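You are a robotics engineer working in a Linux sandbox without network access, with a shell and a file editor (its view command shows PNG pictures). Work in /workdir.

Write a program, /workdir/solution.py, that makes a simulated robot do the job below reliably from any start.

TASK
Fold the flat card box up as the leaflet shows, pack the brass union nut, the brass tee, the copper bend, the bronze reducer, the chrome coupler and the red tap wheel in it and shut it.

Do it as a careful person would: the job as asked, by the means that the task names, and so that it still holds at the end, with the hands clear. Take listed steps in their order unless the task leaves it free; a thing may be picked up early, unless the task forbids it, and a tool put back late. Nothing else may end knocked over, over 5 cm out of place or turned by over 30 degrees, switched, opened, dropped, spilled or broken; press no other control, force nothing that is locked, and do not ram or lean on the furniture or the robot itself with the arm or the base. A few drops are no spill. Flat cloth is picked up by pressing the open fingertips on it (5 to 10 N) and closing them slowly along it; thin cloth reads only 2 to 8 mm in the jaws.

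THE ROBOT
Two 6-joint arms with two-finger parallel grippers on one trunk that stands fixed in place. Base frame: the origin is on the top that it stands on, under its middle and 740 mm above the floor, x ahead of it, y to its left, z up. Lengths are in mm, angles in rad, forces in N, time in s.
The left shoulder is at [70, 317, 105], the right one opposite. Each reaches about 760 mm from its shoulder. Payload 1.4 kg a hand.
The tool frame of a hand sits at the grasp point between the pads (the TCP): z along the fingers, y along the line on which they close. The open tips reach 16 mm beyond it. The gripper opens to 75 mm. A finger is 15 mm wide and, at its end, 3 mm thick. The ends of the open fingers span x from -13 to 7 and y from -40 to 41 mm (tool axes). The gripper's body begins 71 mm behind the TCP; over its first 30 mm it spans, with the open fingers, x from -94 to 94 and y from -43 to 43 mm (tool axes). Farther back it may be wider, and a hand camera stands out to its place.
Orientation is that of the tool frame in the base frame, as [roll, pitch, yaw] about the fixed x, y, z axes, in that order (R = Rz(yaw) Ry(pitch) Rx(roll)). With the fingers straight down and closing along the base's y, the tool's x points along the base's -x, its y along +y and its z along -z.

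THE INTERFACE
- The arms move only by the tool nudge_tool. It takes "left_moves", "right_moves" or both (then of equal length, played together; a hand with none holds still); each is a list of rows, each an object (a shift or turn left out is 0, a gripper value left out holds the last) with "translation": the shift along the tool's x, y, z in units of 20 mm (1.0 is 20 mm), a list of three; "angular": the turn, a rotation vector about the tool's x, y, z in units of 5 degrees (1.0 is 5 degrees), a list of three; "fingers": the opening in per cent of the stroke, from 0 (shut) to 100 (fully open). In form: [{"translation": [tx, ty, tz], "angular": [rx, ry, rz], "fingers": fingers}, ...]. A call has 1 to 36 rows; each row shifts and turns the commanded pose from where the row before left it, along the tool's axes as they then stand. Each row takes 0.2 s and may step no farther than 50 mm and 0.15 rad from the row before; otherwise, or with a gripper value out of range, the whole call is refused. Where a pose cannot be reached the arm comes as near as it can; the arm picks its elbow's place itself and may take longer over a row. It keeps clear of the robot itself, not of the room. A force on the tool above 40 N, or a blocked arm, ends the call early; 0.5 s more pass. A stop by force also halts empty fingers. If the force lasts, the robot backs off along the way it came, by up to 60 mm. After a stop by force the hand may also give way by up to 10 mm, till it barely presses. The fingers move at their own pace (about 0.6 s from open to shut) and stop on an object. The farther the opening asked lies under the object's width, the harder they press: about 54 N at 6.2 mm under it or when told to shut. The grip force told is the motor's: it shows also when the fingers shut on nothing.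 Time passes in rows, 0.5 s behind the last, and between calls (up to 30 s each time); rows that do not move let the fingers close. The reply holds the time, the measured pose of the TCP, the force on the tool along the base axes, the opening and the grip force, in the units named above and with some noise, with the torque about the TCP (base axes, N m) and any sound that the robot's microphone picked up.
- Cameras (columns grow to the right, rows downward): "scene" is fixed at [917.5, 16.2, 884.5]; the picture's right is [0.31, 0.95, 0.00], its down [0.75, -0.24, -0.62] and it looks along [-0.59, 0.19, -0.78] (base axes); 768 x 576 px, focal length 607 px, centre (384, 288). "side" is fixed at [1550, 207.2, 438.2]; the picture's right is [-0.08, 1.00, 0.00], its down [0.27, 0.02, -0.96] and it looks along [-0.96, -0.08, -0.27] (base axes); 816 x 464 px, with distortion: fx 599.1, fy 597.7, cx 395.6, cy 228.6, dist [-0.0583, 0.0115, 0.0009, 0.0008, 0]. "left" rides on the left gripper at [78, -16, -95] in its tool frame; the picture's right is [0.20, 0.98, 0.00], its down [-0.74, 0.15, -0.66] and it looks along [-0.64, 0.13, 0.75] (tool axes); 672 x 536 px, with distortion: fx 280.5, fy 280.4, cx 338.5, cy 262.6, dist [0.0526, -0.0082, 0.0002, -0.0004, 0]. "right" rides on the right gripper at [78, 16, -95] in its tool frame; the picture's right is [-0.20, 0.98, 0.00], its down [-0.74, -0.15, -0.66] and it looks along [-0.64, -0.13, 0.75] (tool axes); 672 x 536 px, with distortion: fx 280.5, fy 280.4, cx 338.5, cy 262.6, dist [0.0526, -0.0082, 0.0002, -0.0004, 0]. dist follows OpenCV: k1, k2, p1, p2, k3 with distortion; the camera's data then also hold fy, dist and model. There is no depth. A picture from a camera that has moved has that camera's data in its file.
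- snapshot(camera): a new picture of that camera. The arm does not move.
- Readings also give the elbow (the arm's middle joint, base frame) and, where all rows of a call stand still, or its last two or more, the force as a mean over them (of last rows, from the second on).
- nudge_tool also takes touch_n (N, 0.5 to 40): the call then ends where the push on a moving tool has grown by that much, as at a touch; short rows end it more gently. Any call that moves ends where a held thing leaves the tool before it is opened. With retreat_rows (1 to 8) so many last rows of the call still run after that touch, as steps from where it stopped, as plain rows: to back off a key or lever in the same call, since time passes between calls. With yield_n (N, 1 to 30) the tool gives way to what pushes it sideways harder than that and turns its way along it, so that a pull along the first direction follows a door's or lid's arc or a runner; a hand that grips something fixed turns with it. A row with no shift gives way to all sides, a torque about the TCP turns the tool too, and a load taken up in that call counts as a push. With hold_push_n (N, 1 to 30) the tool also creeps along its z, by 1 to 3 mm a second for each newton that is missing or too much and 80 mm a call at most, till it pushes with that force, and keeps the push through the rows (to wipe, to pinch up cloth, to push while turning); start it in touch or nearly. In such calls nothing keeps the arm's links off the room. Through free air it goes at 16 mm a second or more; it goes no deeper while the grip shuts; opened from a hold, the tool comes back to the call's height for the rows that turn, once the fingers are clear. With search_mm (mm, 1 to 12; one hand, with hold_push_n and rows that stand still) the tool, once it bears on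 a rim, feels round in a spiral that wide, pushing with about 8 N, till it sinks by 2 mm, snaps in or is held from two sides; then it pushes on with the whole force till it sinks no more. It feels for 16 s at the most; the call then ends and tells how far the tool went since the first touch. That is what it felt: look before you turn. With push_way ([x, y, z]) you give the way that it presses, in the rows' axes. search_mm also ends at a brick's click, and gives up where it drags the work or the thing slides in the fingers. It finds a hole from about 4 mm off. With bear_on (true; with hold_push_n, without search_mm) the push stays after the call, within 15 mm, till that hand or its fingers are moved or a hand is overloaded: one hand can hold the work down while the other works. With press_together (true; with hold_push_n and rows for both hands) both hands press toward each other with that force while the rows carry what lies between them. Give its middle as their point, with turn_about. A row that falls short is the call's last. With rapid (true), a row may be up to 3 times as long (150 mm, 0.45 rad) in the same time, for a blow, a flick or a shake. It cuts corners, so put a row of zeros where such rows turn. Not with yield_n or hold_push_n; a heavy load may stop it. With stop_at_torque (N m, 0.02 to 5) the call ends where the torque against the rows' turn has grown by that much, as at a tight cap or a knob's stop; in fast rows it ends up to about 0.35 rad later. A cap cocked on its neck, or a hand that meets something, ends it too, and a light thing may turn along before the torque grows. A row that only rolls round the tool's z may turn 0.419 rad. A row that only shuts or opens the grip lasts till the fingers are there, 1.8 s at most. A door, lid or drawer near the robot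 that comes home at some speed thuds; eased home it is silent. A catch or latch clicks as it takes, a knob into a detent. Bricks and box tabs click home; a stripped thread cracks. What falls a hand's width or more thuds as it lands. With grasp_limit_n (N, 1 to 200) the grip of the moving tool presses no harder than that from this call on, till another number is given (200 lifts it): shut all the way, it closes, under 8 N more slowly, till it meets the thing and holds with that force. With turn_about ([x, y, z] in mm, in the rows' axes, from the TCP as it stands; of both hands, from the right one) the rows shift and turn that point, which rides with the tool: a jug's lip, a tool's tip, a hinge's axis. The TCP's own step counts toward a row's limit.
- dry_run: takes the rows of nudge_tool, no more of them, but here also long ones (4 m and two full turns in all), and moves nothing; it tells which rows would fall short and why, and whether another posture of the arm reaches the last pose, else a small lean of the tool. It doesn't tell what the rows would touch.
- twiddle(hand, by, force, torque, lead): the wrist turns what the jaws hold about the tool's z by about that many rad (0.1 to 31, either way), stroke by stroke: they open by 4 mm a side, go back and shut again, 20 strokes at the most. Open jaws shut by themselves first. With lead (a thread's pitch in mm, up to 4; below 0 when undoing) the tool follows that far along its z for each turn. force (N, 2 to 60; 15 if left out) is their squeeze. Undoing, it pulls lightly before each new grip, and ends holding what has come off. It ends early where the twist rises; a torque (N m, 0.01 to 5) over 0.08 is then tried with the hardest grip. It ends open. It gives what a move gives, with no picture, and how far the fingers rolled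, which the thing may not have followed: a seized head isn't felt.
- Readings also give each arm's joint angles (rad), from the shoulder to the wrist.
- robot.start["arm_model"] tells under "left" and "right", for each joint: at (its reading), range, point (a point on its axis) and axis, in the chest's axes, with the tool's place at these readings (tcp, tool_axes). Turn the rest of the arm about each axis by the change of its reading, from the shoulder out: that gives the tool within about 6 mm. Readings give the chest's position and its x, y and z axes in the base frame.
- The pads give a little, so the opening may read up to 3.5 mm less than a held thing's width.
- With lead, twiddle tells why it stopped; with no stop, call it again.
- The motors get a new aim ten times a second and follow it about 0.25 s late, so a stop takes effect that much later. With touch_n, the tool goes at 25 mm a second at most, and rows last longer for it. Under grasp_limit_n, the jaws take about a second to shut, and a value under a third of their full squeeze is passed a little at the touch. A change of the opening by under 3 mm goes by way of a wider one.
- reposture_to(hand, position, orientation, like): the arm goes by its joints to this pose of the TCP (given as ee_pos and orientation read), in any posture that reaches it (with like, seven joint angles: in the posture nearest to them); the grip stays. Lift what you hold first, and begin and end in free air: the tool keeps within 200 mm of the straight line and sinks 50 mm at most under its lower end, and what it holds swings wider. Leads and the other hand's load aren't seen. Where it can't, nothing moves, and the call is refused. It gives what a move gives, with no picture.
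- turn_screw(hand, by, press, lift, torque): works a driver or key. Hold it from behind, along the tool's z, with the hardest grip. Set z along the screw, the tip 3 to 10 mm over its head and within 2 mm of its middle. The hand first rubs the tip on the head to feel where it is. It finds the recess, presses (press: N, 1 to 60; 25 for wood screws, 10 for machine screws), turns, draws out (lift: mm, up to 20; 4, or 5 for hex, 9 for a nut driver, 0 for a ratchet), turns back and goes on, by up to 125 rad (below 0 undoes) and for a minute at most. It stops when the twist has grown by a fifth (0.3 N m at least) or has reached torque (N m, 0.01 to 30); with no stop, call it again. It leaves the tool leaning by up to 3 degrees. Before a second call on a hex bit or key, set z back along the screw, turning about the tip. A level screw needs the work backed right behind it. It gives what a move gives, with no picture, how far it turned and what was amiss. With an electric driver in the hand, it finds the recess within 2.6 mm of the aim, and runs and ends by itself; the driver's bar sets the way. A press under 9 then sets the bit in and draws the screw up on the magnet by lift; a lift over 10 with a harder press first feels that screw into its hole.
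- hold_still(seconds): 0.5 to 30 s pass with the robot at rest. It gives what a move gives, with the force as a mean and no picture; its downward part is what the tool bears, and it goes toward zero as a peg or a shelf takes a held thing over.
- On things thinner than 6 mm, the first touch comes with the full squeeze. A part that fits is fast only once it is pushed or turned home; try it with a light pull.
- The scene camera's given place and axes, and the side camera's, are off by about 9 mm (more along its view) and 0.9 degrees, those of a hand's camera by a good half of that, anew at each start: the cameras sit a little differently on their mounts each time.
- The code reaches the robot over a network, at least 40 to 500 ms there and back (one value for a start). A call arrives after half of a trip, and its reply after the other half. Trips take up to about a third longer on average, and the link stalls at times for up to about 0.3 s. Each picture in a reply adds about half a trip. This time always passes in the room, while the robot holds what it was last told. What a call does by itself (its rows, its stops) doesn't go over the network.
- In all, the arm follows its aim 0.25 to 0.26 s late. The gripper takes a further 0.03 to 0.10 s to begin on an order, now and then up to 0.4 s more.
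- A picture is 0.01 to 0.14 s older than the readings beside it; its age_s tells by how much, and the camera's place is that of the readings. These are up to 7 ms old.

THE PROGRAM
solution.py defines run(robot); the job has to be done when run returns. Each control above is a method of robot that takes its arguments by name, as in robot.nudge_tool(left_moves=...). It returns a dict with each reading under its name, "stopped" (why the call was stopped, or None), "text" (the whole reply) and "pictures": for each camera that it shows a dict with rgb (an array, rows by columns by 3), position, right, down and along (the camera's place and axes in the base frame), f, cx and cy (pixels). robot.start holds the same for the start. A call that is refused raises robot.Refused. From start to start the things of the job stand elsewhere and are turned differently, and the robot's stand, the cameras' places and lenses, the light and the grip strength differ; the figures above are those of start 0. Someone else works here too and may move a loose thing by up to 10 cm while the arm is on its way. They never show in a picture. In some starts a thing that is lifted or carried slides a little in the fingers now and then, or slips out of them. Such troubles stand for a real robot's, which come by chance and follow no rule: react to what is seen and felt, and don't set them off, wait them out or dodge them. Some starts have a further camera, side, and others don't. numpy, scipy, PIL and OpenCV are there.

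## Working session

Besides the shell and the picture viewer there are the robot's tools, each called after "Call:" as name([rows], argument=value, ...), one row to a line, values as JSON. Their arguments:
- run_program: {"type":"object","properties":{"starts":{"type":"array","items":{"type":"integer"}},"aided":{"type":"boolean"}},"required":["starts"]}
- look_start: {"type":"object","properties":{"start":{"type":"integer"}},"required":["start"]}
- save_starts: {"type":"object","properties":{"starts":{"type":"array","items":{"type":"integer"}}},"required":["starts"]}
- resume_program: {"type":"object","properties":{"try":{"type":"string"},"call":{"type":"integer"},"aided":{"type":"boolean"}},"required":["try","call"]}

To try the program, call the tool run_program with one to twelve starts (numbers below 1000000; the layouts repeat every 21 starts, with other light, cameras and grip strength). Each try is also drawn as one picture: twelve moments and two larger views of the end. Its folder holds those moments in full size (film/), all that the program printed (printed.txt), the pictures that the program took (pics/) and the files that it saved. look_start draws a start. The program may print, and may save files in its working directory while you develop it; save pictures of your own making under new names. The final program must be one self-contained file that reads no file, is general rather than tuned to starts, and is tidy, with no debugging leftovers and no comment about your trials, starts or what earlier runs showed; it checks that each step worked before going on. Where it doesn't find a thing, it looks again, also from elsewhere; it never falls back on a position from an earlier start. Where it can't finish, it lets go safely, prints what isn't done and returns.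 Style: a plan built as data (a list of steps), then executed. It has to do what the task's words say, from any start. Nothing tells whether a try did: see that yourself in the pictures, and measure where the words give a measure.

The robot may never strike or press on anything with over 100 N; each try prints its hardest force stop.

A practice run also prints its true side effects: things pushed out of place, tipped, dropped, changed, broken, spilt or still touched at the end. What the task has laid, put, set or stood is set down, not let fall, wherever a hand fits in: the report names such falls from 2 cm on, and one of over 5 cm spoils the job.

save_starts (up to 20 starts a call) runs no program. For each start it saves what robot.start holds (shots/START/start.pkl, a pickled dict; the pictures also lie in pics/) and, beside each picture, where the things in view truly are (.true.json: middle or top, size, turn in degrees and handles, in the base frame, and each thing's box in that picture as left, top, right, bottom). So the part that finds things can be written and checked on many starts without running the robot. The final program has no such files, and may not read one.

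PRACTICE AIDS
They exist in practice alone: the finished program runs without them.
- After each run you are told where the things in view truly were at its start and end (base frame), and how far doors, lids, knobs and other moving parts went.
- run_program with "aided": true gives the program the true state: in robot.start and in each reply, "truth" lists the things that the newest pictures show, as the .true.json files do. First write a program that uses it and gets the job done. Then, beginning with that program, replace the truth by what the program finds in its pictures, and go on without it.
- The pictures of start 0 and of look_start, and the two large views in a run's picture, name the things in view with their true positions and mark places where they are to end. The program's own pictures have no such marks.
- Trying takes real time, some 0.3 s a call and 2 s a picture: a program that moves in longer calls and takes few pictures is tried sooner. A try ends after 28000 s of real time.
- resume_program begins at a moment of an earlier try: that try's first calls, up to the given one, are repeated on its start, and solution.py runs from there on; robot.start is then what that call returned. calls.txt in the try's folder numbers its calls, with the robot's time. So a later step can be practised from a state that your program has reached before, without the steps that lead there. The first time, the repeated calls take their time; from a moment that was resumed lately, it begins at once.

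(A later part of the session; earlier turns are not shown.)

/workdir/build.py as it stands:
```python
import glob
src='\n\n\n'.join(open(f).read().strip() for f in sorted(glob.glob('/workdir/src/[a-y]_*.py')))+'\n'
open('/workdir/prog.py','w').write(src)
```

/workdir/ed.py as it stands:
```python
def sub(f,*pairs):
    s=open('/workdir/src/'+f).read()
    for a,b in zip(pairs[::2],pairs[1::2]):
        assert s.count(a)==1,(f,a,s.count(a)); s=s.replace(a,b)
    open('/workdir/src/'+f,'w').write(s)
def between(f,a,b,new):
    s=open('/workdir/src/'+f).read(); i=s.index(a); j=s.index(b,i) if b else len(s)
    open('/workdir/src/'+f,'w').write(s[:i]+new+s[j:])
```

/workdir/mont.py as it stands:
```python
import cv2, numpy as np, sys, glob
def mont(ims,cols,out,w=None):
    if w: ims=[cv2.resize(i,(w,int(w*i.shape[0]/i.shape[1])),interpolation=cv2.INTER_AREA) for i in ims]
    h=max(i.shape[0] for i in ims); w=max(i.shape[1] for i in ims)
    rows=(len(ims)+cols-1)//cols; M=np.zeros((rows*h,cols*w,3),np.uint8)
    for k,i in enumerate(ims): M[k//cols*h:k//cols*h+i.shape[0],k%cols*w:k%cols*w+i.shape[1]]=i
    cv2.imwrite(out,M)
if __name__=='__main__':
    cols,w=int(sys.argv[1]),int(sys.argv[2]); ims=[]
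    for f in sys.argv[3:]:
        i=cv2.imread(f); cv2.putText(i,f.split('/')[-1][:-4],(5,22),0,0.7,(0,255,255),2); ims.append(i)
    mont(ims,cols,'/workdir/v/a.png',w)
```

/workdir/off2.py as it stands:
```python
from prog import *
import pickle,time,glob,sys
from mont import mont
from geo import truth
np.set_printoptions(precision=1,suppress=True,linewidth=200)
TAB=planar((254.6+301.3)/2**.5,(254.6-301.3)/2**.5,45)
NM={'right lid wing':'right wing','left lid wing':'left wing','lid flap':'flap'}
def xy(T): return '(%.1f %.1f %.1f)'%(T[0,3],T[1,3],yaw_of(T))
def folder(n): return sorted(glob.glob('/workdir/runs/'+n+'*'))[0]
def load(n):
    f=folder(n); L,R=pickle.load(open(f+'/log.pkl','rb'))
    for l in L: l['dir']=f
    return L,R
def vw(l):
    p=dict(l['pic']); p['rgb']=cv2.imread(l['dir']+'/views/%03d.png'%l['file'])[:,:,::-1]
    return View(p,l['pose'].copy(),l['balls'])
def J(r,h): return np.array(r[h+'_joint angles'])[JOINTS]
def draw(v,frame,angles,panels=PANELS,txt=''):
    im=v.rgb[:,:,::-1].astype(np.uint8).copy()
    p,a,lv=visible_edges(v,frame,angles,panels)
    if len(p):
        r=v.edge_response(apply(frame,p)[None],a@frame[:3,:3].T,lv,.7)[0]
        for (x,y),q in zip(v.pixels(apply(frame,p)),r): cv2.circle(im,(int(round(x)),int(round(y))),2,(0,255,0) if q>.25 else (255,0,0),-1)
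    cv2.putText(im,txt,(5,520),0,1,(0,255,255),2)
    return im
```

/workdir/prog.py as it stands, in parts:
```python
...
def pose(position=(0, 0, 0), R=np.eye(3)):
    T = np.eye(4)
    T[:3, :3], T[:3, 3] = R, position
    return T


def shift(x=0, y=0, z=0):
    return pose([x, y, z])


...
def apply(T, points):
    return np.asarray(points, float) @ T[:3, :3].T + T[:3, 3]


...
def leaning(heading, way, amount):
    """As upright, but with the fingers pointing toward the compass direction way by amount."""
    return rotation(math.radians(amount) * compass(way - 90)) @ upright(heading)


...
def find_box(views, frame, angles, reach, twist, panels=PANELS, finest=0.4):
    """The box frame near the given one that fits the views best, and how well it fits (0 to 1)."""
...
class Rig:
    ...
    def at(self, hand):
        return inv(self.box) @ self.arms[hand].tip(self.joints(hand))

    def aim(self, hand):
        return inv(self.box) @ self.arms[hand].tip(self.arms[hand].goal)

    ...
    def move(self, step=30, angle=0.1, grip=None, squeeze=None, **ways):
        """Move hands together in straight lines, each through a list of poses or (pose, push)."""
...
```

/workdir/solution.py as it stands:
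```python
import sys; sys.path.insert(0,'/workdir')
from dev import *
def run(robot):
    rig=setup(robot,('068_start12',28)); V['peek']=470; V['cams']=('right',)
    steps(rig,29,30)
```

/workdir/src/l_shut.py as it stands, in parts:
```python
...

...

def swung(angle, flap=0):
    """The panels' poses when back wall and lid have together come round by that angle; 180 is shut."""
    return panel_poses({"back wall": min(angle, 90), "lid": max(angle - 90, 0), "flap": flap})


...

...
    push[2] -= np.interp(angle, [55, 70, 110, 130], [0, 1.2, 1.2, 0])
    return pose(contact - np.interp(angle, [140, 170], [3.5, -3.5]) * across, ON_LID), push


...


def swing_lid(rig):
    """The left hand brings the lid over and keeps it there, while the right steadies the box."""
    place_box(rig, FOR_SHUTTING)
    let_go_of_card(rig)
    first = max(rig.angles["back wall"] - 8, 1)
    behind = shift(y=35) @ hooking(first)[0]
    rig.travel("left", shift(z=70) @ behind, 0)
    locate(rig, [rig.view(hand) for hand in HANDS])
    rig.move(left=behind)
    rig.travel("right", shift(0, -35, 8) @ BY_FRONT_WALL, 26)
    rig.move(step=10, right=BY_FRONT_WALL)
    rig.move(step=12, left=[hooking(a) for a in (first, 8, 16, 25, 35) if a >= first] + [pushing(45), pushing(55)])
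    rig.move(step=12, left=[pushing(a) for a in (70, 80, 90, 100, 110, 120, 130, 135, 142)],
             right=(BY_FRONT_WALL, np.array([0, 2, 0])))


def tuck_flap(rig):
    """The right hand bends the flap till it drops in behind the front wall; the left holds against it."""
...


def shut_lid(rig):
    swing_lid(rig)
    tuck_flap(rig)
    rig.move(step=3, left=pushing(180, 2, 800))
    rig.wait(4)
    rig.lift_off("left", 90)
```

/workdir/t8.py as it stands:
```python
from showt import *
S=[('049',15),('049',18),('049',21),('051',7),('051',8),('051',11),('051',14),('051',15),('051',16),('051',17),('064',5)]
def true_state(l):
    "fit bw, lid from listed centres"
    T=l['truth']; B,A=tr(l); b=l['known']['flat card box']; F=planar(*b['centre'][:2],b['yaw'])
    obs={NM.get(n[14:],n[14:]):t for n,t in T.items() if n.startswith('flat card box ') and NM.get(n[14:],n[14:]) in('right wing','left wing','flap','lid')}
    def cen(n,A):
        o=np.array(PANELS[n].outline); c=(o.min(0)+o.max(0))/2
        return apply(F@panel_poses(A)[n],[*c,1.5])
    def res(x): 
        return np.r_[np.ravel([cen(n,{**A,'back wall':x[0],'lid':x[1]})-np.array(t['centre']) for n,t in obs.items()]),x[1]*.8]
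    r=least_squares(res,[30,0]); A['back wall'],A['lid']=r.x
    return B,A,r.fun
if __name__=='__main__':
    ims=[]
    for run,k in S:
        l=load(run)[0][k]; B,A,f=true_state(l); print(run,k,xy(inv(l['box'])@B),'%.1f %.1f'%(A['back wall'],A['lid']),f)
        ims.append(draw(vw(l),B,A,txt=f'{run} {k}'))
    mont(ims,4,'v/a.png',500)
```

Call:
resume_program(try="068_start12", call=450, aided=true)

```text
start 12: the program ran to its end; ended at 907 s after 47 calls; force stops 0; side effects: none; picture: runs/071_start12/film.png
truly, at the start (base frame, mm): flat card box middle [245.0, 79.0, 2.0], turned 12.0 degrees; brass union nut middle [471.0, 332.0, 12.0], turned -20.0 degrees; flat card box inside top [245.0, 81.0, 3.0], turned 12.0 degrees; brass tee middle [529.0, 310.0, 14.0], turned -20.0 degrees; copper bend middle [596.0, 287.0, 13.0], turned -20.0 degrees; bronze reducer middle [495.0, 398.0, 14.0], turned -20.0 degrees; chrome coupler middle [554.0, 377.0, 14.0], turned -20.0 degrees; red tap wheel middle [612.0, 356.0, 13.0], turned -20.0 degrees; pink t-shirt middle [312.0, 496.0, 31.0], its own corners (two of the hem, then the upper outer ends) [[379.0, 426.0, 2.0], [313.0, 468.0, 1.0], [385.0, 569.0, 1.0], [317.0, 393.0, 3.0]], the middle of its top edge [300.0, 590.0, 2.0], 18% lying open; flat card box inner wall middle [276.0, -61.0, 2.0], turned to 0.0 degrees (shut 90.0, open 0.0); flat card box wall top middle [271.0, -36.0, 2.0], turned to -0.0 degrees (shut 90.0, open 0.0); flat card box lid flap middle [190.0, 333.0, 2.0], turned to 0.0 degrees (shut 90.0, open 0.0); flat card box right front ear middle [382.0, 12.0, 2.0], turned to -0.0 degrees (shut 90.0, open 0.0); flat card box front wall middle [265.0, -11.0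, 2.0], turned to -0.0 degrees (shut 90.0, open 0.0); flat card box left front ear middle [149.0, -39.0, 2.0], turned to -0.0 degrees (shut 90.0, open 0.0); flat card box right lid wing middle [313.0, 279.0, 2.0], turned to 0.0 degrees (shut 90.0, open 0.0)
truly, at the end (base frame, mm): flat card box middle [257.0, 25.0, 2.0], turned 4.0 degrees; brass union nut middle [202.0, 51.0, 11.0], turned -145.0 degrees; flat card box inside top [257.0, 27.0, 3.0], turned 4.0 degrees; brass tee middle [255.0, 62.0, 13.0], turned -95.0 degrees; copper bend middle [304.0, 58.0, 12.0], turned -87.0 degrees; bronze reducer middle [204.0, 6.0, 13.0], turned -137.0 degrees; chrome coupler middle [263.0, 15.0, 13.0], turned -85.0 degrees; red tap wheel middle [246.0, 1.0, 22.0], turned -99.0 degrees; flat card box wall top middle [261.0, -41.0, 47.0], turned to 87.7 degrees (shut 90.0, open 0.0); flat card box front wall middle [261.0, -44.0, 24.0], turned to 89.3 degrees (shut 90.0, open 0.0); flat card box inner wall middle [261.0, -37.0, 25.0], turned to 91.4 degrees (shut 90.0, open 0.0); flat card box right lid wing middle [342.0, 117.0, 99.0], turned to 95.2 degrees (shut 90.0, open 0.0); flat card box right back ear middle [324.0, 96.0, 24.0], turned to 88.6 degrees (shut 90.0, open 0.0); flat card box right side middle [353.0, 31.0, 24.0], turned to 89.1 degrees (shut 90.0, open 0.0); flat card box left side middle [160.0, 19.0, 24.0], turned to 89.1 degrees (shut 90.0, open 0.0); flat card box lid middle [250.0, 128.0, 96.0], turned to 47.1 degrees (shut 90.0, open 0.0)
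truly, parts that move: flat card box inner wall turns from 90 (shut) to 0 (open) degrees: 0 at the start, 0 to 91.8 on the way, 91.4 at the end; flat card box wall top turns from 90 (shut) to 0 (open) degrees: -0 at the start, -0 to 88.9 on the way, 87.7 at the end; flat card box lid flap turns from 90 (shut) to 0 (open) degrees: 0 at the start, 0 to 71 on the way, 22.5 at the end; flat card box right front ear turns from 90 (shut) to 0 (open) degrees: -0 at the start, -0 to 89.6 on the way, 89.6 at the end; flat card box front wall turns from 90 (shut) to 0 (open) degrees: -0 at the start, -0 to 90 on the way, 89.3 at the end; flat card box left front ear turns from 90 (shut) to 0 (open) degrees: -0 at the start, -0 to 89.6 on the way, 89.6 at the end; flat card box right lid wing turns from 90 (shut) to 0 (open) degrees: 0 at the start, 0 to 95.9 on the way, 95.2 at the end; flat card box left back ear turns from 90 (shut) to 0 (open) degrees: 98.5 at the start, 89.2 to 98.5 on the way, 89.2 at the end
 830 real 0
   view 0 l true (-62.3 49.6 -0.0) rw=
   view 1 r true (-62.3 49.6 -0.0) wt=
     find_box (-61.1 49.6 1.5) q0.24 0.1s
     find_box (-61.6 49.6 1.3) q0.24 0.2s
     find_box (-61.1 49.6 1.5) q0.00 0.0s
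     find_box (-61.1 49.6 1.5) q0.00 0.0s
   view 2 l true (-73.6 117.5 -44.0) i
   view 3 r true (-73.6 117.5 -44.0) i
     find_box (-73.1 119.9 -44.0) q0.33 0.0s
     find_box (-73.3 120.2 -44.1) q0.34 0.2s
   view 4 l true (-73.6 117.5 -44.0) w
   view 5 r true (-73.6 117.5 -44.0) w
     find_box (-73.6 120.3 -42.9) q0.22 0.1s
     find_box (-102.6 -43.0 -42.1) q0.06 0.2s
  PEEK 1 471 L [ -1.9  -6.2 101.8] R [ -2.1 -61.9  44.2] lid=53 f=51 lw=94 rw=96 box (-73.6 117.5 -44.0) 0
  PEEK 2 473 L [ -1.5  -5.9 101.5] R [  1.5 -62.3 125.6] f=51 lid=55 lw=94 rw=96 bw=91 box (-70.8 120.3 -43.0) 0
   view 6 r true (-70.8 120.3 -43.0) f
     find_box (-65.8 119.9 -42.6) q0.23 0.0s
     find_box (79.2 114.1 -25.5) q0.02 0.1s
  PEEK 3 476 L [ -0.6 -20.1  92.2] R [ -1.5 -54.6  79.7] f=71 lid=72 rw=96 lw=94 box (-64.4 126.6 -42.0) 0
  PEEK 4 478 L [  0.7 -26.4  87.4] R [ -0.8 -46.   71. ] f=67 lid=77 rw=96 lw=94 box (-57.3 135.1 -42.0) 0
  PEEK 5 480 L [  1.1 -34.5  74.7] R [  1.2 -47.1  57.5] f=65 lid=82 rw=95 lw=93 box (-55.2 137.3 -41.0) 0
  PEEK 6 482 L [  0.4 -38.1  61.8] R [  1.9 -46.   58.1] f=46 lid=85 rw=95 box (-55.2 137.3 -41.0) 0
  PEEK 7 484 L [  1.8 -37.4  58.3] R [ -0.9 -91.1  74.3] f=38 lid=86 rw=95 box (-55.2 137.3 -41.0) 0
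  PEEK 8 486 L [  1.4 -36.4  50.2] R [  0.1 -91.3  75.3] f=5 lid=90 rw=95 box (-55.2 137.3 -41.0) 0
  PEEK 9 489 L [ -1.4 -31.8 136.9] R [  0.4 -91.2  76. ] f=22 lid=62 rw=95 lw=93 box (-55.2 137.3 -41.0) 0
   view 7 l true (-55.2 137.3 -41.0) f
   view 8 s true (-55.2 137.3 -41.0) f
     find_box (-64.6 131.7 -41.6) q0.20 0.1s
     find_box (-55.1 142.8 -42.6) q0.31 0.1s
     find_angle back wall 86 q0.27 0.5s
     find_angle lid 54 q0.40 0.4s
  PEEK 10 493 L [175.  213.6 143.3] R [   9.1 -115.5   76.5] rw=95 box (-55.2 137.3 -41.0) 0
   view 9 l true (-55.2 137.3 -41.0) w
     find_box (-54.5 143.5 -43.1) q0.42 0.1s
     find_angle back wall 86 q0.43 0.8s
     find_angle lid 54 q0.37 0.6s
  PEEK 11 496 L [167.9 109.8 110. ] R [  10.2 -116.4   76.5] rw=95 lid=47 box (-55.2 137.3 -41.0) 0
   view 10 l true (-55.2 137.3 -41.0) w
     find_box (-54.5 143.5 -43.1) q0.40 0.1s
     find_angle back wall 86 q0.37 1.1s
     find_angle lid 54 q0.34 0.8s
  CHECK False bw 86/None lid 54/47.1
FAILED
END 30 call 497 t 906 real 134
```

```bash
cd /workdir; cat > /tmp/e.py <<'E'
import sys; sys.path.insert(0,'/workdir')
from ed import *
sub('l_shut.py','''ON_LID, ON_FLAP = leaning(0, -90, 30), leaning(0, 90, 45)
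BY_FRONT_WALL = pose([0, -70.7, 40] + 13 * ON_FLAP[:, 1], ON_FLAP)''','''ON_LID, ON_FLAP = leaning(0, -90, 30), leaning(0, 90, 22)
BY_FRONT_WALL = pose([0, -61.5, 49], leaning(0, 90, 45))''')
between('l_shut.py','def pushing','def swing_lid','''def pushing(angle, forward=0, moment=None):
    """The left fingers press on the lid, in the end near its crease, where they also keep the box from sliding."""
    T, across, lever = swung(angle)["lid"], -ON_LID[:, 1], np.interp(angle, [100, 140, 170, 178], [98, 62, 62, 90])
    contact = apply(T, [0, 114 + lever, 0]) if angle > 55 else apply(T, [0, 243, 0]) + 20 * ON_LID[:, 2] - 5 * across
    push = (moment or np.interp(angle, [25, 90, 100], [50, 200, 275])) / lever * T[:3, 2] - [0, forward, 0]
    push[2] -= np.interp(angle, [55, 70, 110, 130], [0, 1.2, 1.2, 0])
    return pose(contact - np.interp(angle, [140, 170], [3.5, -3.5]) * across, ON_LID), push


def tucking(y, z, force=0):
    """The shut right fingers push the flap backward."""
    return pose([0, y - 3, z], ON_FLAP), np.array([0, force, 0])


''')
between('l_shut.py','def tuck_flap','def shut_lid','''def tuck_flap(rig):
    """The right hand bends the flap till it drops in behind the front wall; the left holds against it."""
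    rig.move(step=20, grip={"right": 0}, right=[shift(0, -42, 10) @ BY_FRONT_WALL, tucking(-100, 76)])
    rig.move(step=8, left=pushing(156))
    rig.move(step=4, left=[pushing(156), pushing(156, 0.5), pushing(156, 1.5), pushing(156, 2)],
             right=[tucking(-82, 76), tucking(-72, 70, 2.5), tucking(-62, 66, 4), tucking(-55, 65, 5)])
    rig.move(step=3, left=pushing(163, 2), right=tucking(-55, 57, 5))
    rig.move(step=3, left=pushing(170, 2, 400))
    rig.move(step=10, left=pushing(171, 1, 400), right=tucking(-90, 75))


''')
sub('l_shut.py','pushing(180, 2, 9)','pushing(180, 2, 800)')
E
python3 /tmp/e.py; python3 build.py
```

```text
(no output)
```

Call:
resume_program(try="068_start12", call=450, aided=true)

```text
start 12: the program ran to its end; ended at 897 s after 40 calls; force stops 0; side effects: carton flap is still touched; picture: runs/072_start12/film.png
truly, at the start (base frame, mm): flat card box middle [245.0, 79.0, 2.0], turned 12.0 degrees; brass union nut middle [471.0, 332.0, 12.0], turned -20.0 degrees; flat card box inside top [245.0, 81.0, 3.0], turned 12.0 degrees; brass tee middle [529.0, 310.0, 14.0], turned -20.0 degrees; copper bend middle [596.0, 287.0, 13.0], turned -20.0 degrees; bronze reducer middle [495.0, 398.0, 14.0], turned -20.0 degrees; chrome coupler middle [554.0, 377.0, 14.0], turned -20.0 degrees; red tap wheel middle [612.0, 356.0, 13.0], turned -20.0 degrees; pink t-shirt middle [312.0, 496.0, 31.0], its own corners (two of the hem, then the upper outer ends) [[379.0, 426.0, 2.0], [313.0, 468.0, 1.0], [385.0, 569.0, 1.0], [317.0, 393.0, 3.0]], the middle of its top edge [300.0, 590.0, 2.0], 18% lying open; flat card box inner wall middle [276.0, -61.0, 2.0], turned to 0.0 degrees (shut 90.0, open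 0.0); flat card box wall top middle [271.0, -36.0, 2.0], turned to -0.0 degrees (shut 90.0, open 0.0); flat card box lid flap middle [190.0, 333.0, 2.0], turned to 0.0 degrees (shut 90.0, open 0.0); flat card box right front ear middle [382.0, 12.0, 2.0], turned to -0.0 degrees (shut 90.0, open 0.0); flat card box front wall middle [265.0, -11.0, 2.0], turned to -0.0 degrees (shut 90.0, open 0.0); flat card box left front ear middle [149.0, -39.0, 2.0], turned to -0.0 degrees (shut 90.0, open 0.0); flat card box right lid wing middle [313.0, 279.0, 2.0], turned to 0.0 degrees (shut 90.0, open 0.0)
truly, at the end (base frame, mm): flat card box middle [259.0, -17.0, 2.0], turned 1.0 degrees; brass union nut middle [205.0, 11.0, 11.0], turned -148.0 degrees; flat card box inside top [259.0, -16.0, 3.0], turned 1.0 degrees; brass tee middle [259.0, 19.0, 13.0], turned -98.0 degrees; bronze reducer middle [204.0, -32.0, 13.0], turned -140.0 degrees; chrome coupler middle [265.0, -26.0, 13.0], turned -88.0 degrees; red tap wheel middle [247.0, -42.0, 22.0], turned -103.0 degrees; flat card box lid flap middle [260.0, -86.0, 77.0], turned to 41.9 degrees (shut 90.0, open 0.0); flat card box wall top middle [260.0, -83.0, 47.0], turned to 87.4 degrees (shut 90.0, open 0.0); flat card box front wall middle [260.0, -87.0, 24.0], turned to 89.3 degrees (shut 90.0, open 0.0); flat card box inner wall middle [260.0, -80.0, 25.0], turned to 91.7 degrees (shut 90.0, open 0.0); flat card box lid middle [259.0, -8.0, 66.0], turned to 74.2 degrees (shut 90.0, open 0.0); flat card box left lid wing middle [168.0, -18.0, 50.0], turned to 93.3 degrees (shut 90.0, open 0.0); flat card box right lid wing middle [349.0, -14.0, 51.0], turned to 95.3 degrees (shut 90.0, open 0.0); flat card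 box left side middle [162.0, -19.0, 24.0], turned to 89.1 degrees (shut 90.0, open 0.0); flat card box back wall middle [258.0, 52.0, 24.0], turned to 88.3 degrees (shut 90.0, open 0.0)
truly, parts that move: flat card box inner wall turns from 90 (shut) to 0 (open) degrees: 0 at the start, 0 to 91.8 on the way, 91.7 at the end; flat card box wall top turns from 90 (shut) to 0 (open) degrees: -0 at the start, -0 to 88.9 on the way, 87.4 at the end; flat card box lid flap turns from 90 (shut) to 0 (open) degrees: 0 at the start, 0 to 51.5 on the way, 41.9 at the end; flat card box right front ear turns from 90 (shut) to 0 (open) degrees: -0 at the start, -0 to 89.6 on the way, 89.6 at the end; flat card box front wall turns from 90 (shut) to 0 (open) degrees: -0 at the start, -0 to 90.4 on the way, 89.3 at the end; flat card box left front ear turns from 90 (shut) to 0 (open) degrees: -0 at the start, -0 to 89.8 on the way, 89.6 at the end; flat card box right lid wing turns from 90 (shut) to 0 (open) degrees: 0 at the start, 0 to 95.9 on the way, 95.3 at the end; flat card box left back ear turns from 90 (shut) to 0 (open) degrees: 98.5 at the start, 98.4 to 98.5 on the way, 98.4 at the end
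STEP 29 shut the lid call 450 t 830 real 0
   view 0 l true (-62.3 49.6 -0.0) rw=
   view 1 r true (-62.3 49.6 -0.0) wt=
     find_box (-60.6 49.6 1.3) q0.25 0.1s
     find_box (-62.3 48.7 -0.1) q0.24 0.3s
     find_box (-60.6 49.6 1.3) q0.00 0.0s
     find_box (-60.6 49.6 1.3) q0.00 0.0s
   view 2 l true (-74.3 116.7 -43.0) i
   view 3 r true (-74.3 116.7 -43.0) i
     find_box (-76.5 120.3 -44.0) q0.32 0.1s
     find_box (-77.1 120.4 -44.1) q0.32 0.2s
   view 4 l true (-74.3 116.7 -43.0) w
   view 5 r true (-74.3 116.7 -43.0) w
     find_box (-76.4 120.4 -43.2) q0.25 0.1s
     find_box (-99.9 -42.0 -46.6) q0.08 0.2s
  PEEK 1 471 L [ 0.3 15.4 83.8] R [  1.8 -60.   48.5] lid=56 f=51 bw=91 lw=94 box (-72.9 118.2 -43.0) 0
  PEEK 2 473 L [-0.1 17.3 82.2] R [   0.3 -102.3   75.9] lid=58 f=51 bw=91 lw=94 rw=96 box (-70.8 120.3 -43.0) 0
  PEEK 3 475 L [ 0.  10.7 66.6] R [   0.3 -102.3   75.9] lid=74 f=51 bw=91 lw=94 rw=96 box (-70.8 120.3 -43.0) 0
  PEEK 4 477 L [-0.8 10.5 63.2] R [  4.4 -47.   70.6] lid=82 f=52 bw=86 lw=94 box (-67.2 123.8 -43.0) 0
  PEEK 5 479 L [-0.8  7.6 57.8] R [  5.  -44.1  62.3] lid=87 f=46 bw=87 lw=93 box (-67.2 125.2 -43.0) 0
  PEEK 6 481 L [-1.2  4.5 53.8] R [  7.1 -41.1  63.4] lid=85 f=36 bw=91 lw=93 box (-67.2 125.2 -43.0) 0
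  PEEK 7 483 L [-0.9  3.9 53.8] R [ -2.4 -91.8  75.6] lid=85 f=34 bw=91 lw=93 rw=95 box (-67.2 125.2 -43.0) 0
  PEEK 8 485 L [  0.1 -21.5  51.1] R [ -2.1 -91.6  75.8] lid=86 f=23 bw=91 lw=93 rw=95 box (-83.5 106.1 -44.0) 0
  PEEK 9 488 L [  0.6 -23.4 139.7] R [ -2.1 -91.6  76.3] f=42 lid=74 lw=93 rw=95 box (-83.5 106.1 -44.0) 0
   view 6 l true (-83.5 106.1 -44.0) f
   view 7 s true (-83.5 106.1 -44.0) f
     find_box (-80.4 113.3 -44.5) q0.34 0.1s
     find_box (-83.0 110.7 -46.0) q0.39 0.2s
     find_angle back wall 96 q0.46 0.6s
     find_angle lid 86 q0.48 0.5s
  CHECK True bw 96/88.4 lid 86/74.2
END 30 call 490 t 896 real 131
```

```bash
cd /workdir; cat > /tmp/e.py <<'E'
import sys; sys.path.insert(0,'/workdir')
from ed import *
sub('l_shut.py','leaning(0, -90, 30), leaning(0, 90, 22)','leaning(0, -90, 36), leaning(0, 90, 12)',
'pose([0, -61.5, 49], leaning(0, 90, 45))','pose([0, -73, 41], leaning(0, 90, 45))','@ BY_FRONT_WALL, 26)','@ BY_FRONT_WALL, 0)',
'[98, 62, 62, 90]','[98, 68, 68, 68]','[25, 90, 100], [50, 200, 275]','[25, 90, 100, 140], [50, 200, 275, 200]')
between('l_shut.py','def tuck_flap','def shut_lid','''def tuck_flap(rig):
    """The right hand bends the flap till it drops in behind the front wall; the left holds against it."""
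    def lid_at(angle, *push):
        """As pushing, less what the left hand now stands off its aim in height."""
        T, force = pushing(angle, *push)
        return shift(z=sag) @ T, force

    rig.move(step=20, right=[shift(0, -42, 10) @ BY_FRONT_WALL, tucking(-100, 72)])
    for angle in (150, 157):
        sag = (rig.aim("left") - rig.at("left"))[2, 3]
        rig.move(step=5, left=lid_at(angle))
    rig.move(step=4, left=[lid_at(157, pull) for pull in (0, 0.5, 1.5, 2)],
             right=[tucking(-86, 72), tucking(-74, 62, 2.5), tucking(-62, 57, 4), tucking(-55, 56, 5)])
    rig.move(step=3, left=lid_at(164, 2), right=tucking(-55, 55, 5))
    rig.move(step=3, left=lid_at(171, 2, 300))
    rig.move(step=10, right=tucking(-90, 65))


''')
E
python3 /tmp/e.py; python3 build.py; sed -i "s/V\['peek'\]=470/V['peek']=472/" solution.py
```

```text
(no output)
```

Call:
resume_program(try="068_start12", call=450, aided=true)

```text
start 12: the program ran to its end; ended at 901 s after 46 calls; force stops 0; side effects: none; picture: runs/073_start12/film.png
truly, at the start (base frame, mm): flat card box middle [245.0, 79.0, 2.0], turned 12.0 degrees; brass union nut middle [471.0, 332.0, 12.0], turned -20.0 degrees; flat card box inside top [245.0, 81.0, 3.0], turned 12.0 degrees; brass tee middle [529.0, 310.0, 14.0], turned -20.0 degrees; copper bend middle [596.0, 287.0, 13.0], turned -20.0 degrees; bronze reducer middle [495.0, 398.0, 14.0], turned -20.0 degrees; chrome coupler middle [554.0, 377.0, 14.0], turned -20.0 degrees; red tap wheel middle [612.0, 356.0, 13.0], turned -20.0 degrees; pink t-shirt middle [312.0, 496.0, 31.0], its own corners (two of the hem, then the upper outer ends) [[379.0, 426.0, 2.0], [313.0, 468.0, 1.0], [385.0, 569.0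, 1.0], [317.0, 393.0, 3.0]], the middle of its top edge [300.0, 590.0, 2.0], 18% lying open; flat card box inner wall middle [276.0, -61.0, 2.0], turned to 0.0 degrees (shut 90.0, open 0.0); flat card box wall top middle [271.0, -36.0, 2.0], turned to -0.0 degrees (shut 90.0, open 0.0); flat card box lid flap middle [190.0, 333.0, 2.0], turned to 0.0 degrees (shut 90.0, open 0.0); flat card box right front ear middle [382.0, 12.0, 2.0], turned to -0.0 degrees (shut 90.0, open 0.0); flat card box front wall middle [265.0, -11.0, 2.0], turned to -0.0 degrees (shut 90.0, open 0.0); flat card box left front ear middle [149.0, -39.0, 2.0], turned to -0.0 degrees (shut 90.0, open 0.0); flat card box right lid wing middle [313.0, 279.0, 2.0], turned to 0.0 degrees (shut 90.0, open 0.0)
truly, at the end (base frame, mm): flat card box middle [263.0, -1.0, 2.0], turned 1.0 degrees; brass union nut middle [210.0, 27.0, 11.0], turned -147.0 degrees; flat card box inside top [263.0, 1.0, 3.0], turned 1.0 degrees; brass tee middle [263.0, 36.0, 13.0], turned -98.0 degrees; bronze reducer middle [209.0, -12.0, 13.0], turned -139.0 degrees; chrome coupler middle [269.0, -6.0, 13.0], turned -87.0 degrees; red tap wheel middle [251.0, -20.0, 21.0], turned -96.0 degrees; flat card box wall top middle [264.0, -67.0, 47.0], turned to 87.4 degrees (shut 90.0, open 0.0); flat card box front wall middle [265.0, -71.0, 24.0], turned to 89.3 degrees (shut 90.0, open 0.0); flat card box inner wall middle [264.0, -63.0, 25.0], turned to 91.7 degrees (shut 90.0, open 0.0); flat card box lid flap middle [264.0, -59.0, 23.0], turned to 86.4 degrees (shut 90.0, open 0.0); flat card box left front ear middle [196.0, -69.0, 24.0], turned to 89.6 degrees (shut 90.0, open 0.0); flat card box lid middle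 [263.0, 5.0, 44.0], turned to 93.5 degrees (shut 90.0, open 0.0); flat card box left lid wing middle [172.0, 0.0, 27.0], turned to 93.7 degrees (shut 90.0, open 0.0); flat card box back wall middle [261.0, 68.0, 24.0], turned to 88.8 degrees (shut 90.0, open 0.0); flat card box left side middle [166.0, -4.0, 24.0], turned to 89.9 degrees (shut 90.0, open 0.0)
truly, parts that move: flat card box inner wall turns from 90 (shut) to 0 (open) degrees: 0 at the start, 0 to 91.9 on the way, 91.7 at the end; flat card box wall top turns from 90 (shut) to 0 (open) degrees: -0 at the start, -0 to 88.9 on the way, 87.4 at the end; flat card box lid flap turns from 90 (shut) to 0 (open) degrees: 0 at the start, 0 to 106.3 on the way, 86.4 at the end; flat card box right front ear turns from 90 (shut) to 0 (open) degrees: -0 at the start, -0 to 89.6 on the way, 89.6 at the end; flat card box front wall turns from 90 (shut) to 0 (open) degrees: -0 at the start, -0 to 90.5 on the way, 89.3 at the end; flat card box left front ear turns from 90 (shut) to 0 (open) degrees: -0 at the start, -0 to 89.9 on the way, 89.6 at the end; flat card box right lid wing turns from 90 (shut) to 0 (open) degrees: 0 at the start, 0 to 95.9 on the way, 95.9 at the end; flat card box left back ear turns from 90 (shut) to 0 (open) degrees: 98.5 at the start, 98.4 to 101.5 on the way, 101.5 at the end
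STEP 29 shut the lid call 450 t 830 real 0
   view 0 l true (-62.3 49.6 -0.0) rw=
   view 1 r true (-62.3 49.6 -0.0) wt=
     find_box (-60.7 50.1 1.5) q0.24 0.1s
     find_box (-60.7 50.1 1.3) q0.24 0.3s
     find_box (-60.7 50.1 1.5) q0.00 0.0s
     find_box (-60.7 50.1 1.5) q0.00 0.0s
   view 2 l true (-74.3 116.7 -43.0) i
   view 3 r true (-74.3 116.7 -43.0) i
     find_box (-77.7 122.1 -44.5) q0.35 0.0s
   view 4 l true (-68.6 115.3 -43.0) i
   view 5 r true (-68.6 115.3 -43.0) i
     find_box (-70.5 116.4 -44.6) q0.34 0.1s
     find_box (-71.5 117.2 -44.8) q0.34 0.2s
   view 6 l true (-68.6 115.3 -43.0) w
   view 7 r true (-68.6 115.3 -43.0) w
     find_box (-71.7 117.7 -44.3) q0.23 0.1s
     find_box (-92.1 -52.2 -49.3) q0.08 0.2s
  PEEK 1 473 L [ -0.6 162.1 125.3] R [ -2.6 -73.5  37.6] f=51 lid=11 rw=96 lw=94 box (-68.6 115.3 -43.0) 0
  PEEK 2 475 L [ 0.  11.6 89. ] R [ -0.6 -70.9  40.6] lid=54 f=51 bw=91 lw=94 box (-68.6 115.3 -43.0) 0
  PEEK 3 477 L [-0.2 12.1 88.2] R [  -0.5 -103.    70. ] lid=54 f=51 bw=91 lw=94 rw=96 box (-68.6 115.3 -43.0) 0
  PEEK 4 479 L [-1.1  7.7 77.3] R [  -0.2 -102.4   70.2] lid=64 f=51 bw=91 lw=94 rw=96 box (-68.6 115.3 -43.0) 0
  PEEK 5 481 L [-0.5  4.5 71.8] R [   0.  -102.2   70.5] lid=70 f=51 bw=91 lw=94 rw=96 box (-68.6 115.3 -43.0) 0
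  PEEK 6 483 L [-0.3  4.  73. ] R [  0.9 -54.1  52.2] f=105 lid=69 bw=91 lw=94 box (-68.6 115.3 -43.0) 0
  PEEK 7 485 L [-1.   3.2 70.5] R [  0.7 -53.9  49.7] f=106 lid=71 bw=91 lw=94 box (-68.6 115.3 -43.0) 0
  PEEK 8 487 L [-0.6  1.9 64.3] R [  1.8 -55.6  49.3] f=104 lid=76 bw=91 lw=94 box (-68.6 115.3 -43.0) 0
  PEEK 9 489 L [-0.6 -0.1 57.1] R [ -3.5 -92.1  64.4] lid=83 f=96 bw=91 lw=94 rw=96 box (-69.3 114.6 -44.0) 0
  PEEK 10 491 L [-0.7  0.6 43.9] R [ -3.3 -92.3  64.6] lid=91 f=89 bw=91 lw=94 box (-69.3 114.6 -44.0) 0
  PEEK 11 494 L [  0.4  -0.7 137.7] R [ -3.8 -92.7  64.1] f=86 lid=94 bw=89 lw=94 box (-69.3 114.6 -44.0) 0
   view 8 l true (-69.3 114.6 -44.0) w
   view 9 s true (-69.3 114.6 -44.0) w
     find_box (-69.6 119.8 -45.8) q0.32 0.1s
     find_box (-69.8 120.0 -45.8) q0.31 0.2s
     find_angle back wall 90 q0.60 0.6s
     find_angle lid 92 q0.65 0.5s
  CHECK True bw 90/88.8 lid 92/93.5
END 30 call 496 t 900 real 139
```

```bash
cd /workdir; python3 mont.py 4 480 runs/072_start12/peek/00{3,7,9}.png runs/072_start12/views/006.png runs/073_start12/peek/0{05,09,11}.png runs/073_start12/views/008.png runs/072_start12/views/007.png runs/073_start12/views/009.png runs/073_start12/peek/00{6,8}.png; cat showt.py | head -30; cat t9.py
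```

```text
from off2 import *
def table_of(l):
    M=pickle.load(open(l['dir']+'/marks.pkl','rb')); return pickle.loads(M[max(M)])[0]['table']
def tr(l):
    K=l['known']; b=K['flat card box']; A=dict(l['angles'])
    A.update({NM.get(n[14:],n[14:]):t['now'] for n,t in K.items() if 'now' in t})
    return table_of(l)@inv(TAB)@planar(*b['centre'][:2],b['yaw']),A
if __name__=='__main__':
    L,R=load(sys.argv[1]); ims=[]; print(xy(inv(TAB)@table_of(L[0])))
    for k in sys.argv[3:]:
        l=L[int(k)]; B,A=tr(l)
        ims.append(draw(vw(l),B,A,txt=k))
    mont(ims,int(sys.argv[2][1]),'v/a.png',int(sys.argv[2][2:]))
from t8 import *
import prog
exec(open('t9_e.py').read()) if 0 else None
def edges2(view, frame, angles, panels, lv):
    poses, eye = panel_poses(angles), apply(inv(frame), view.pose[:3, 3])
    found = []
    for name in panels:
        points, along, crease = RIMS[name]
        T = poses[name]; above=apply(inv(T), eye)[2] - CARD / 2
        face = apply(T, points + UP * math.copysign(CARD / 2, above))
        keep = np.array([not c or c in panels and abs(angles.get(c, 0)) > 35 for c in crease])
        keep &= ~behind_card(face, eye, {n: P for n, P in poses.items() if n != name})
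        found.append((face[keep], along[keep] @ T[:3, :3].T, (crease[keep] == "") & (T[2, 2] > lv)&(above>0)))
    points, along, level = (np.concatenate(part) for part in zip(*found))
    keep = view.shows(apply(frame, points))
    return points[keep], along[keep], level[keep]
def prof(v,frame,angles,name,kind):
    moves=grid([-2,0,2],[-2,0,2],[-1.6,-.8,0,.8,1.6]); out=[]
    for angle in np.arange(0,70.1,2.):
        p,a,l=edges2(v,frame,{**angles,name:angle},carried_by(name),.6 if kind!='old' else .95)
        if not len(p): out.append((angle,0,0)); continue
        A=a@frame[:3,:3].T
        if kind=='old': s=v.edge_response(apply(frame,p+1.2*np.vstack([np.eye(3),-np.eye(3)])[:,None]),A,l,.7).max(0).sum()
        if kind=='wide': s=v.edge_response(apply(frame,p+2.5*np.vstack([np.eye(3),-np.eye(3),np.zeros(3)])[:,None]),A,l,1.5).max(0).sum()
        if kind=='joint': s=v.edge_response(apply(frame,placed(p,moves)),A,l,2).sum(1).max()
        out.append((angle,s,len(p)))
    o=np.array(out); usual=np.median(o[:,1]/np.maximum(o[:,2],1))
    return o[:,0],(o[:,1]-usual*o[:,2])/np.sqrt(o[:,2]+10)

rng=np.random.default_rng(0); U=[39,29,28,39,29,28,16,7,6,28,39]
for (run,k),u in zip(S,U):
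    l=load(run)[0][k]; B,A,f=true_state(l); v=vw(l); A0={**A,'lid':0}; rows={}
    for t in range(5):
        F=B@planar(*rng.normal(0,[1.5,1.5,.8]))
        for kind in ('old','wide','joint'):
            a,z=prof(v,F,A0,'back wall',kind); zz=z-1.5*(1-np.exp(-((a-u)/14)**2))
            rows.setdefault(kind,[]).append((a[zz.argmax()],a[z.argmax()],z[zz.argmax()]))
    print(run,k,'%.0f'%(A['back wall']+A['lid']*.7),' | '.join(n+' '+' '.join('%d'%a+('(%d)'%b if a!=b else '') for a,b,q in r)+' z%.1f'%np.mean([q[2] for q in r]) for n,r in rows.items()))
```

View /workdir/v/a.png

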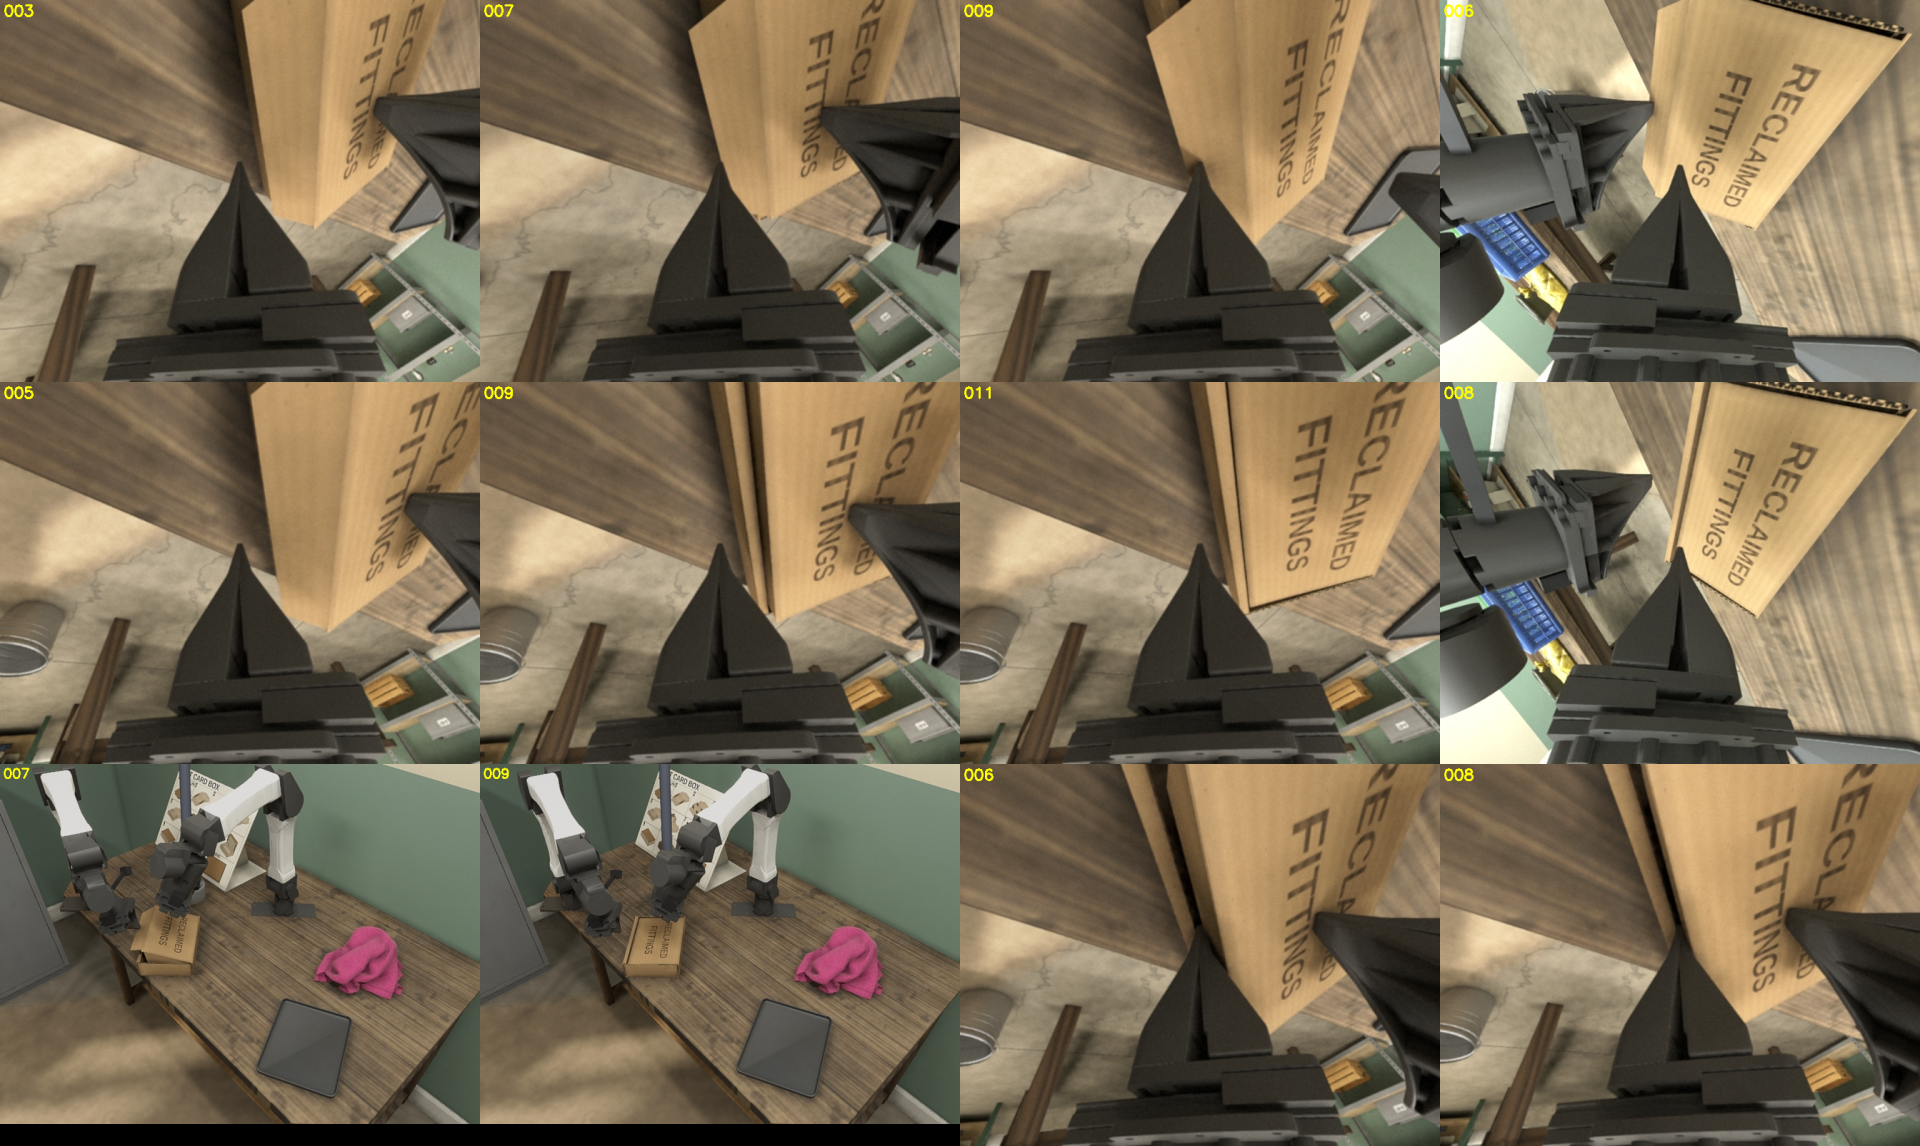

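```bash
cd /workdir; cat > t10.py <<'E'
from showt import *
H={'shut':(89,93,87),'tucked':(90,83,96),'ajar':(89,75,42),'ajar2':(90,84,35),'open':(80,62,30),'open2':(80,45,40)}
for run in sys.argv[1:]:
    L=load(run)[0]; k=max(i for i,l in enumerate(L) if l['cam']=='scene')
    for name,sel in (('l+s',[k-1,k]),('l',[k-1]),('s',[k])):
        V_=[vw(L[i]) for i in sel]; o=''
        for h,(b,li,f) in H.items():
            A={**L[k]['angles'],'back wall':b,'lid':li,'flap':f}
            F,q=find_box(V_,L[k]['box'],A,32,6); o+=' %s %.2f'%(h,q)
        print(run,name,o)
E
python3 t10.py 069 070 071 072 073
```

```text
069 l+s  shut 0.18 tucked 0.18 ajar 0.24 ajar2 0.22 open 0.38 open2 0.23
069 l  shut 0.11 tucked 0.17 ajar 0.13 ajar2 0.16 open 0.27 open2 0.16
069 s  shut 0.25 tucked 0.26 ajar 0.30 ajar2 0.30 open 0.42 open2 0.27
070 l+s  shut 0.18 tucked 0.18 ajar 0.23 ajar2 0.22 open 0.39 open2 0.25
070 l  shut 0.11 tucked 0.16 ajar 0.15 ajar2 0.17 open 0.27 open2 0.17
070 s  shut 0.25 tucked 0.26 ajar 0.30 ajar2 0.29 open 0.42 open2 0.28
071 l+s  shut 0.16 tucked 0.17 ajar 0.23 ajar2 0.25 open 0.42 open2 0.19
071 l  shut 0.09 tucked 0.09 ajar 0.11 ajar2 0.09 open 0.34 open2 0.12
071 s  shut 0.25 tucked 0.26 ajar 0.32 ajar2 0.33 open 0.44 open2 0.23
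072 l+s  shut 0.24 tucked 0.29 ajar 0.36 ajar2 0.33 open 0.26 open2 0.22
072 l  shut 0.23 tucked 0.26 ajar 0.32 ajar2 0.32 open 0.33 open2 0.24
072 s  shut 0.27 tucked 0.31 ajar 0.38 ajar2 0.36 open 0.20 open2 0.18
073 l+s  shut 0.44 tucked 0.37 ajar 0.27 ajar2 0.30 open 0.23 open2 0.22
073 l  shut 0.43 tucked 0.40 ajar 0.27 ajar2 0.38 open 0.32 open2 0.28
073 s  shut 0.47 tucked 0.41 ajar 0.33 ajar2 0.31 open 0.27 open2 0.27
```

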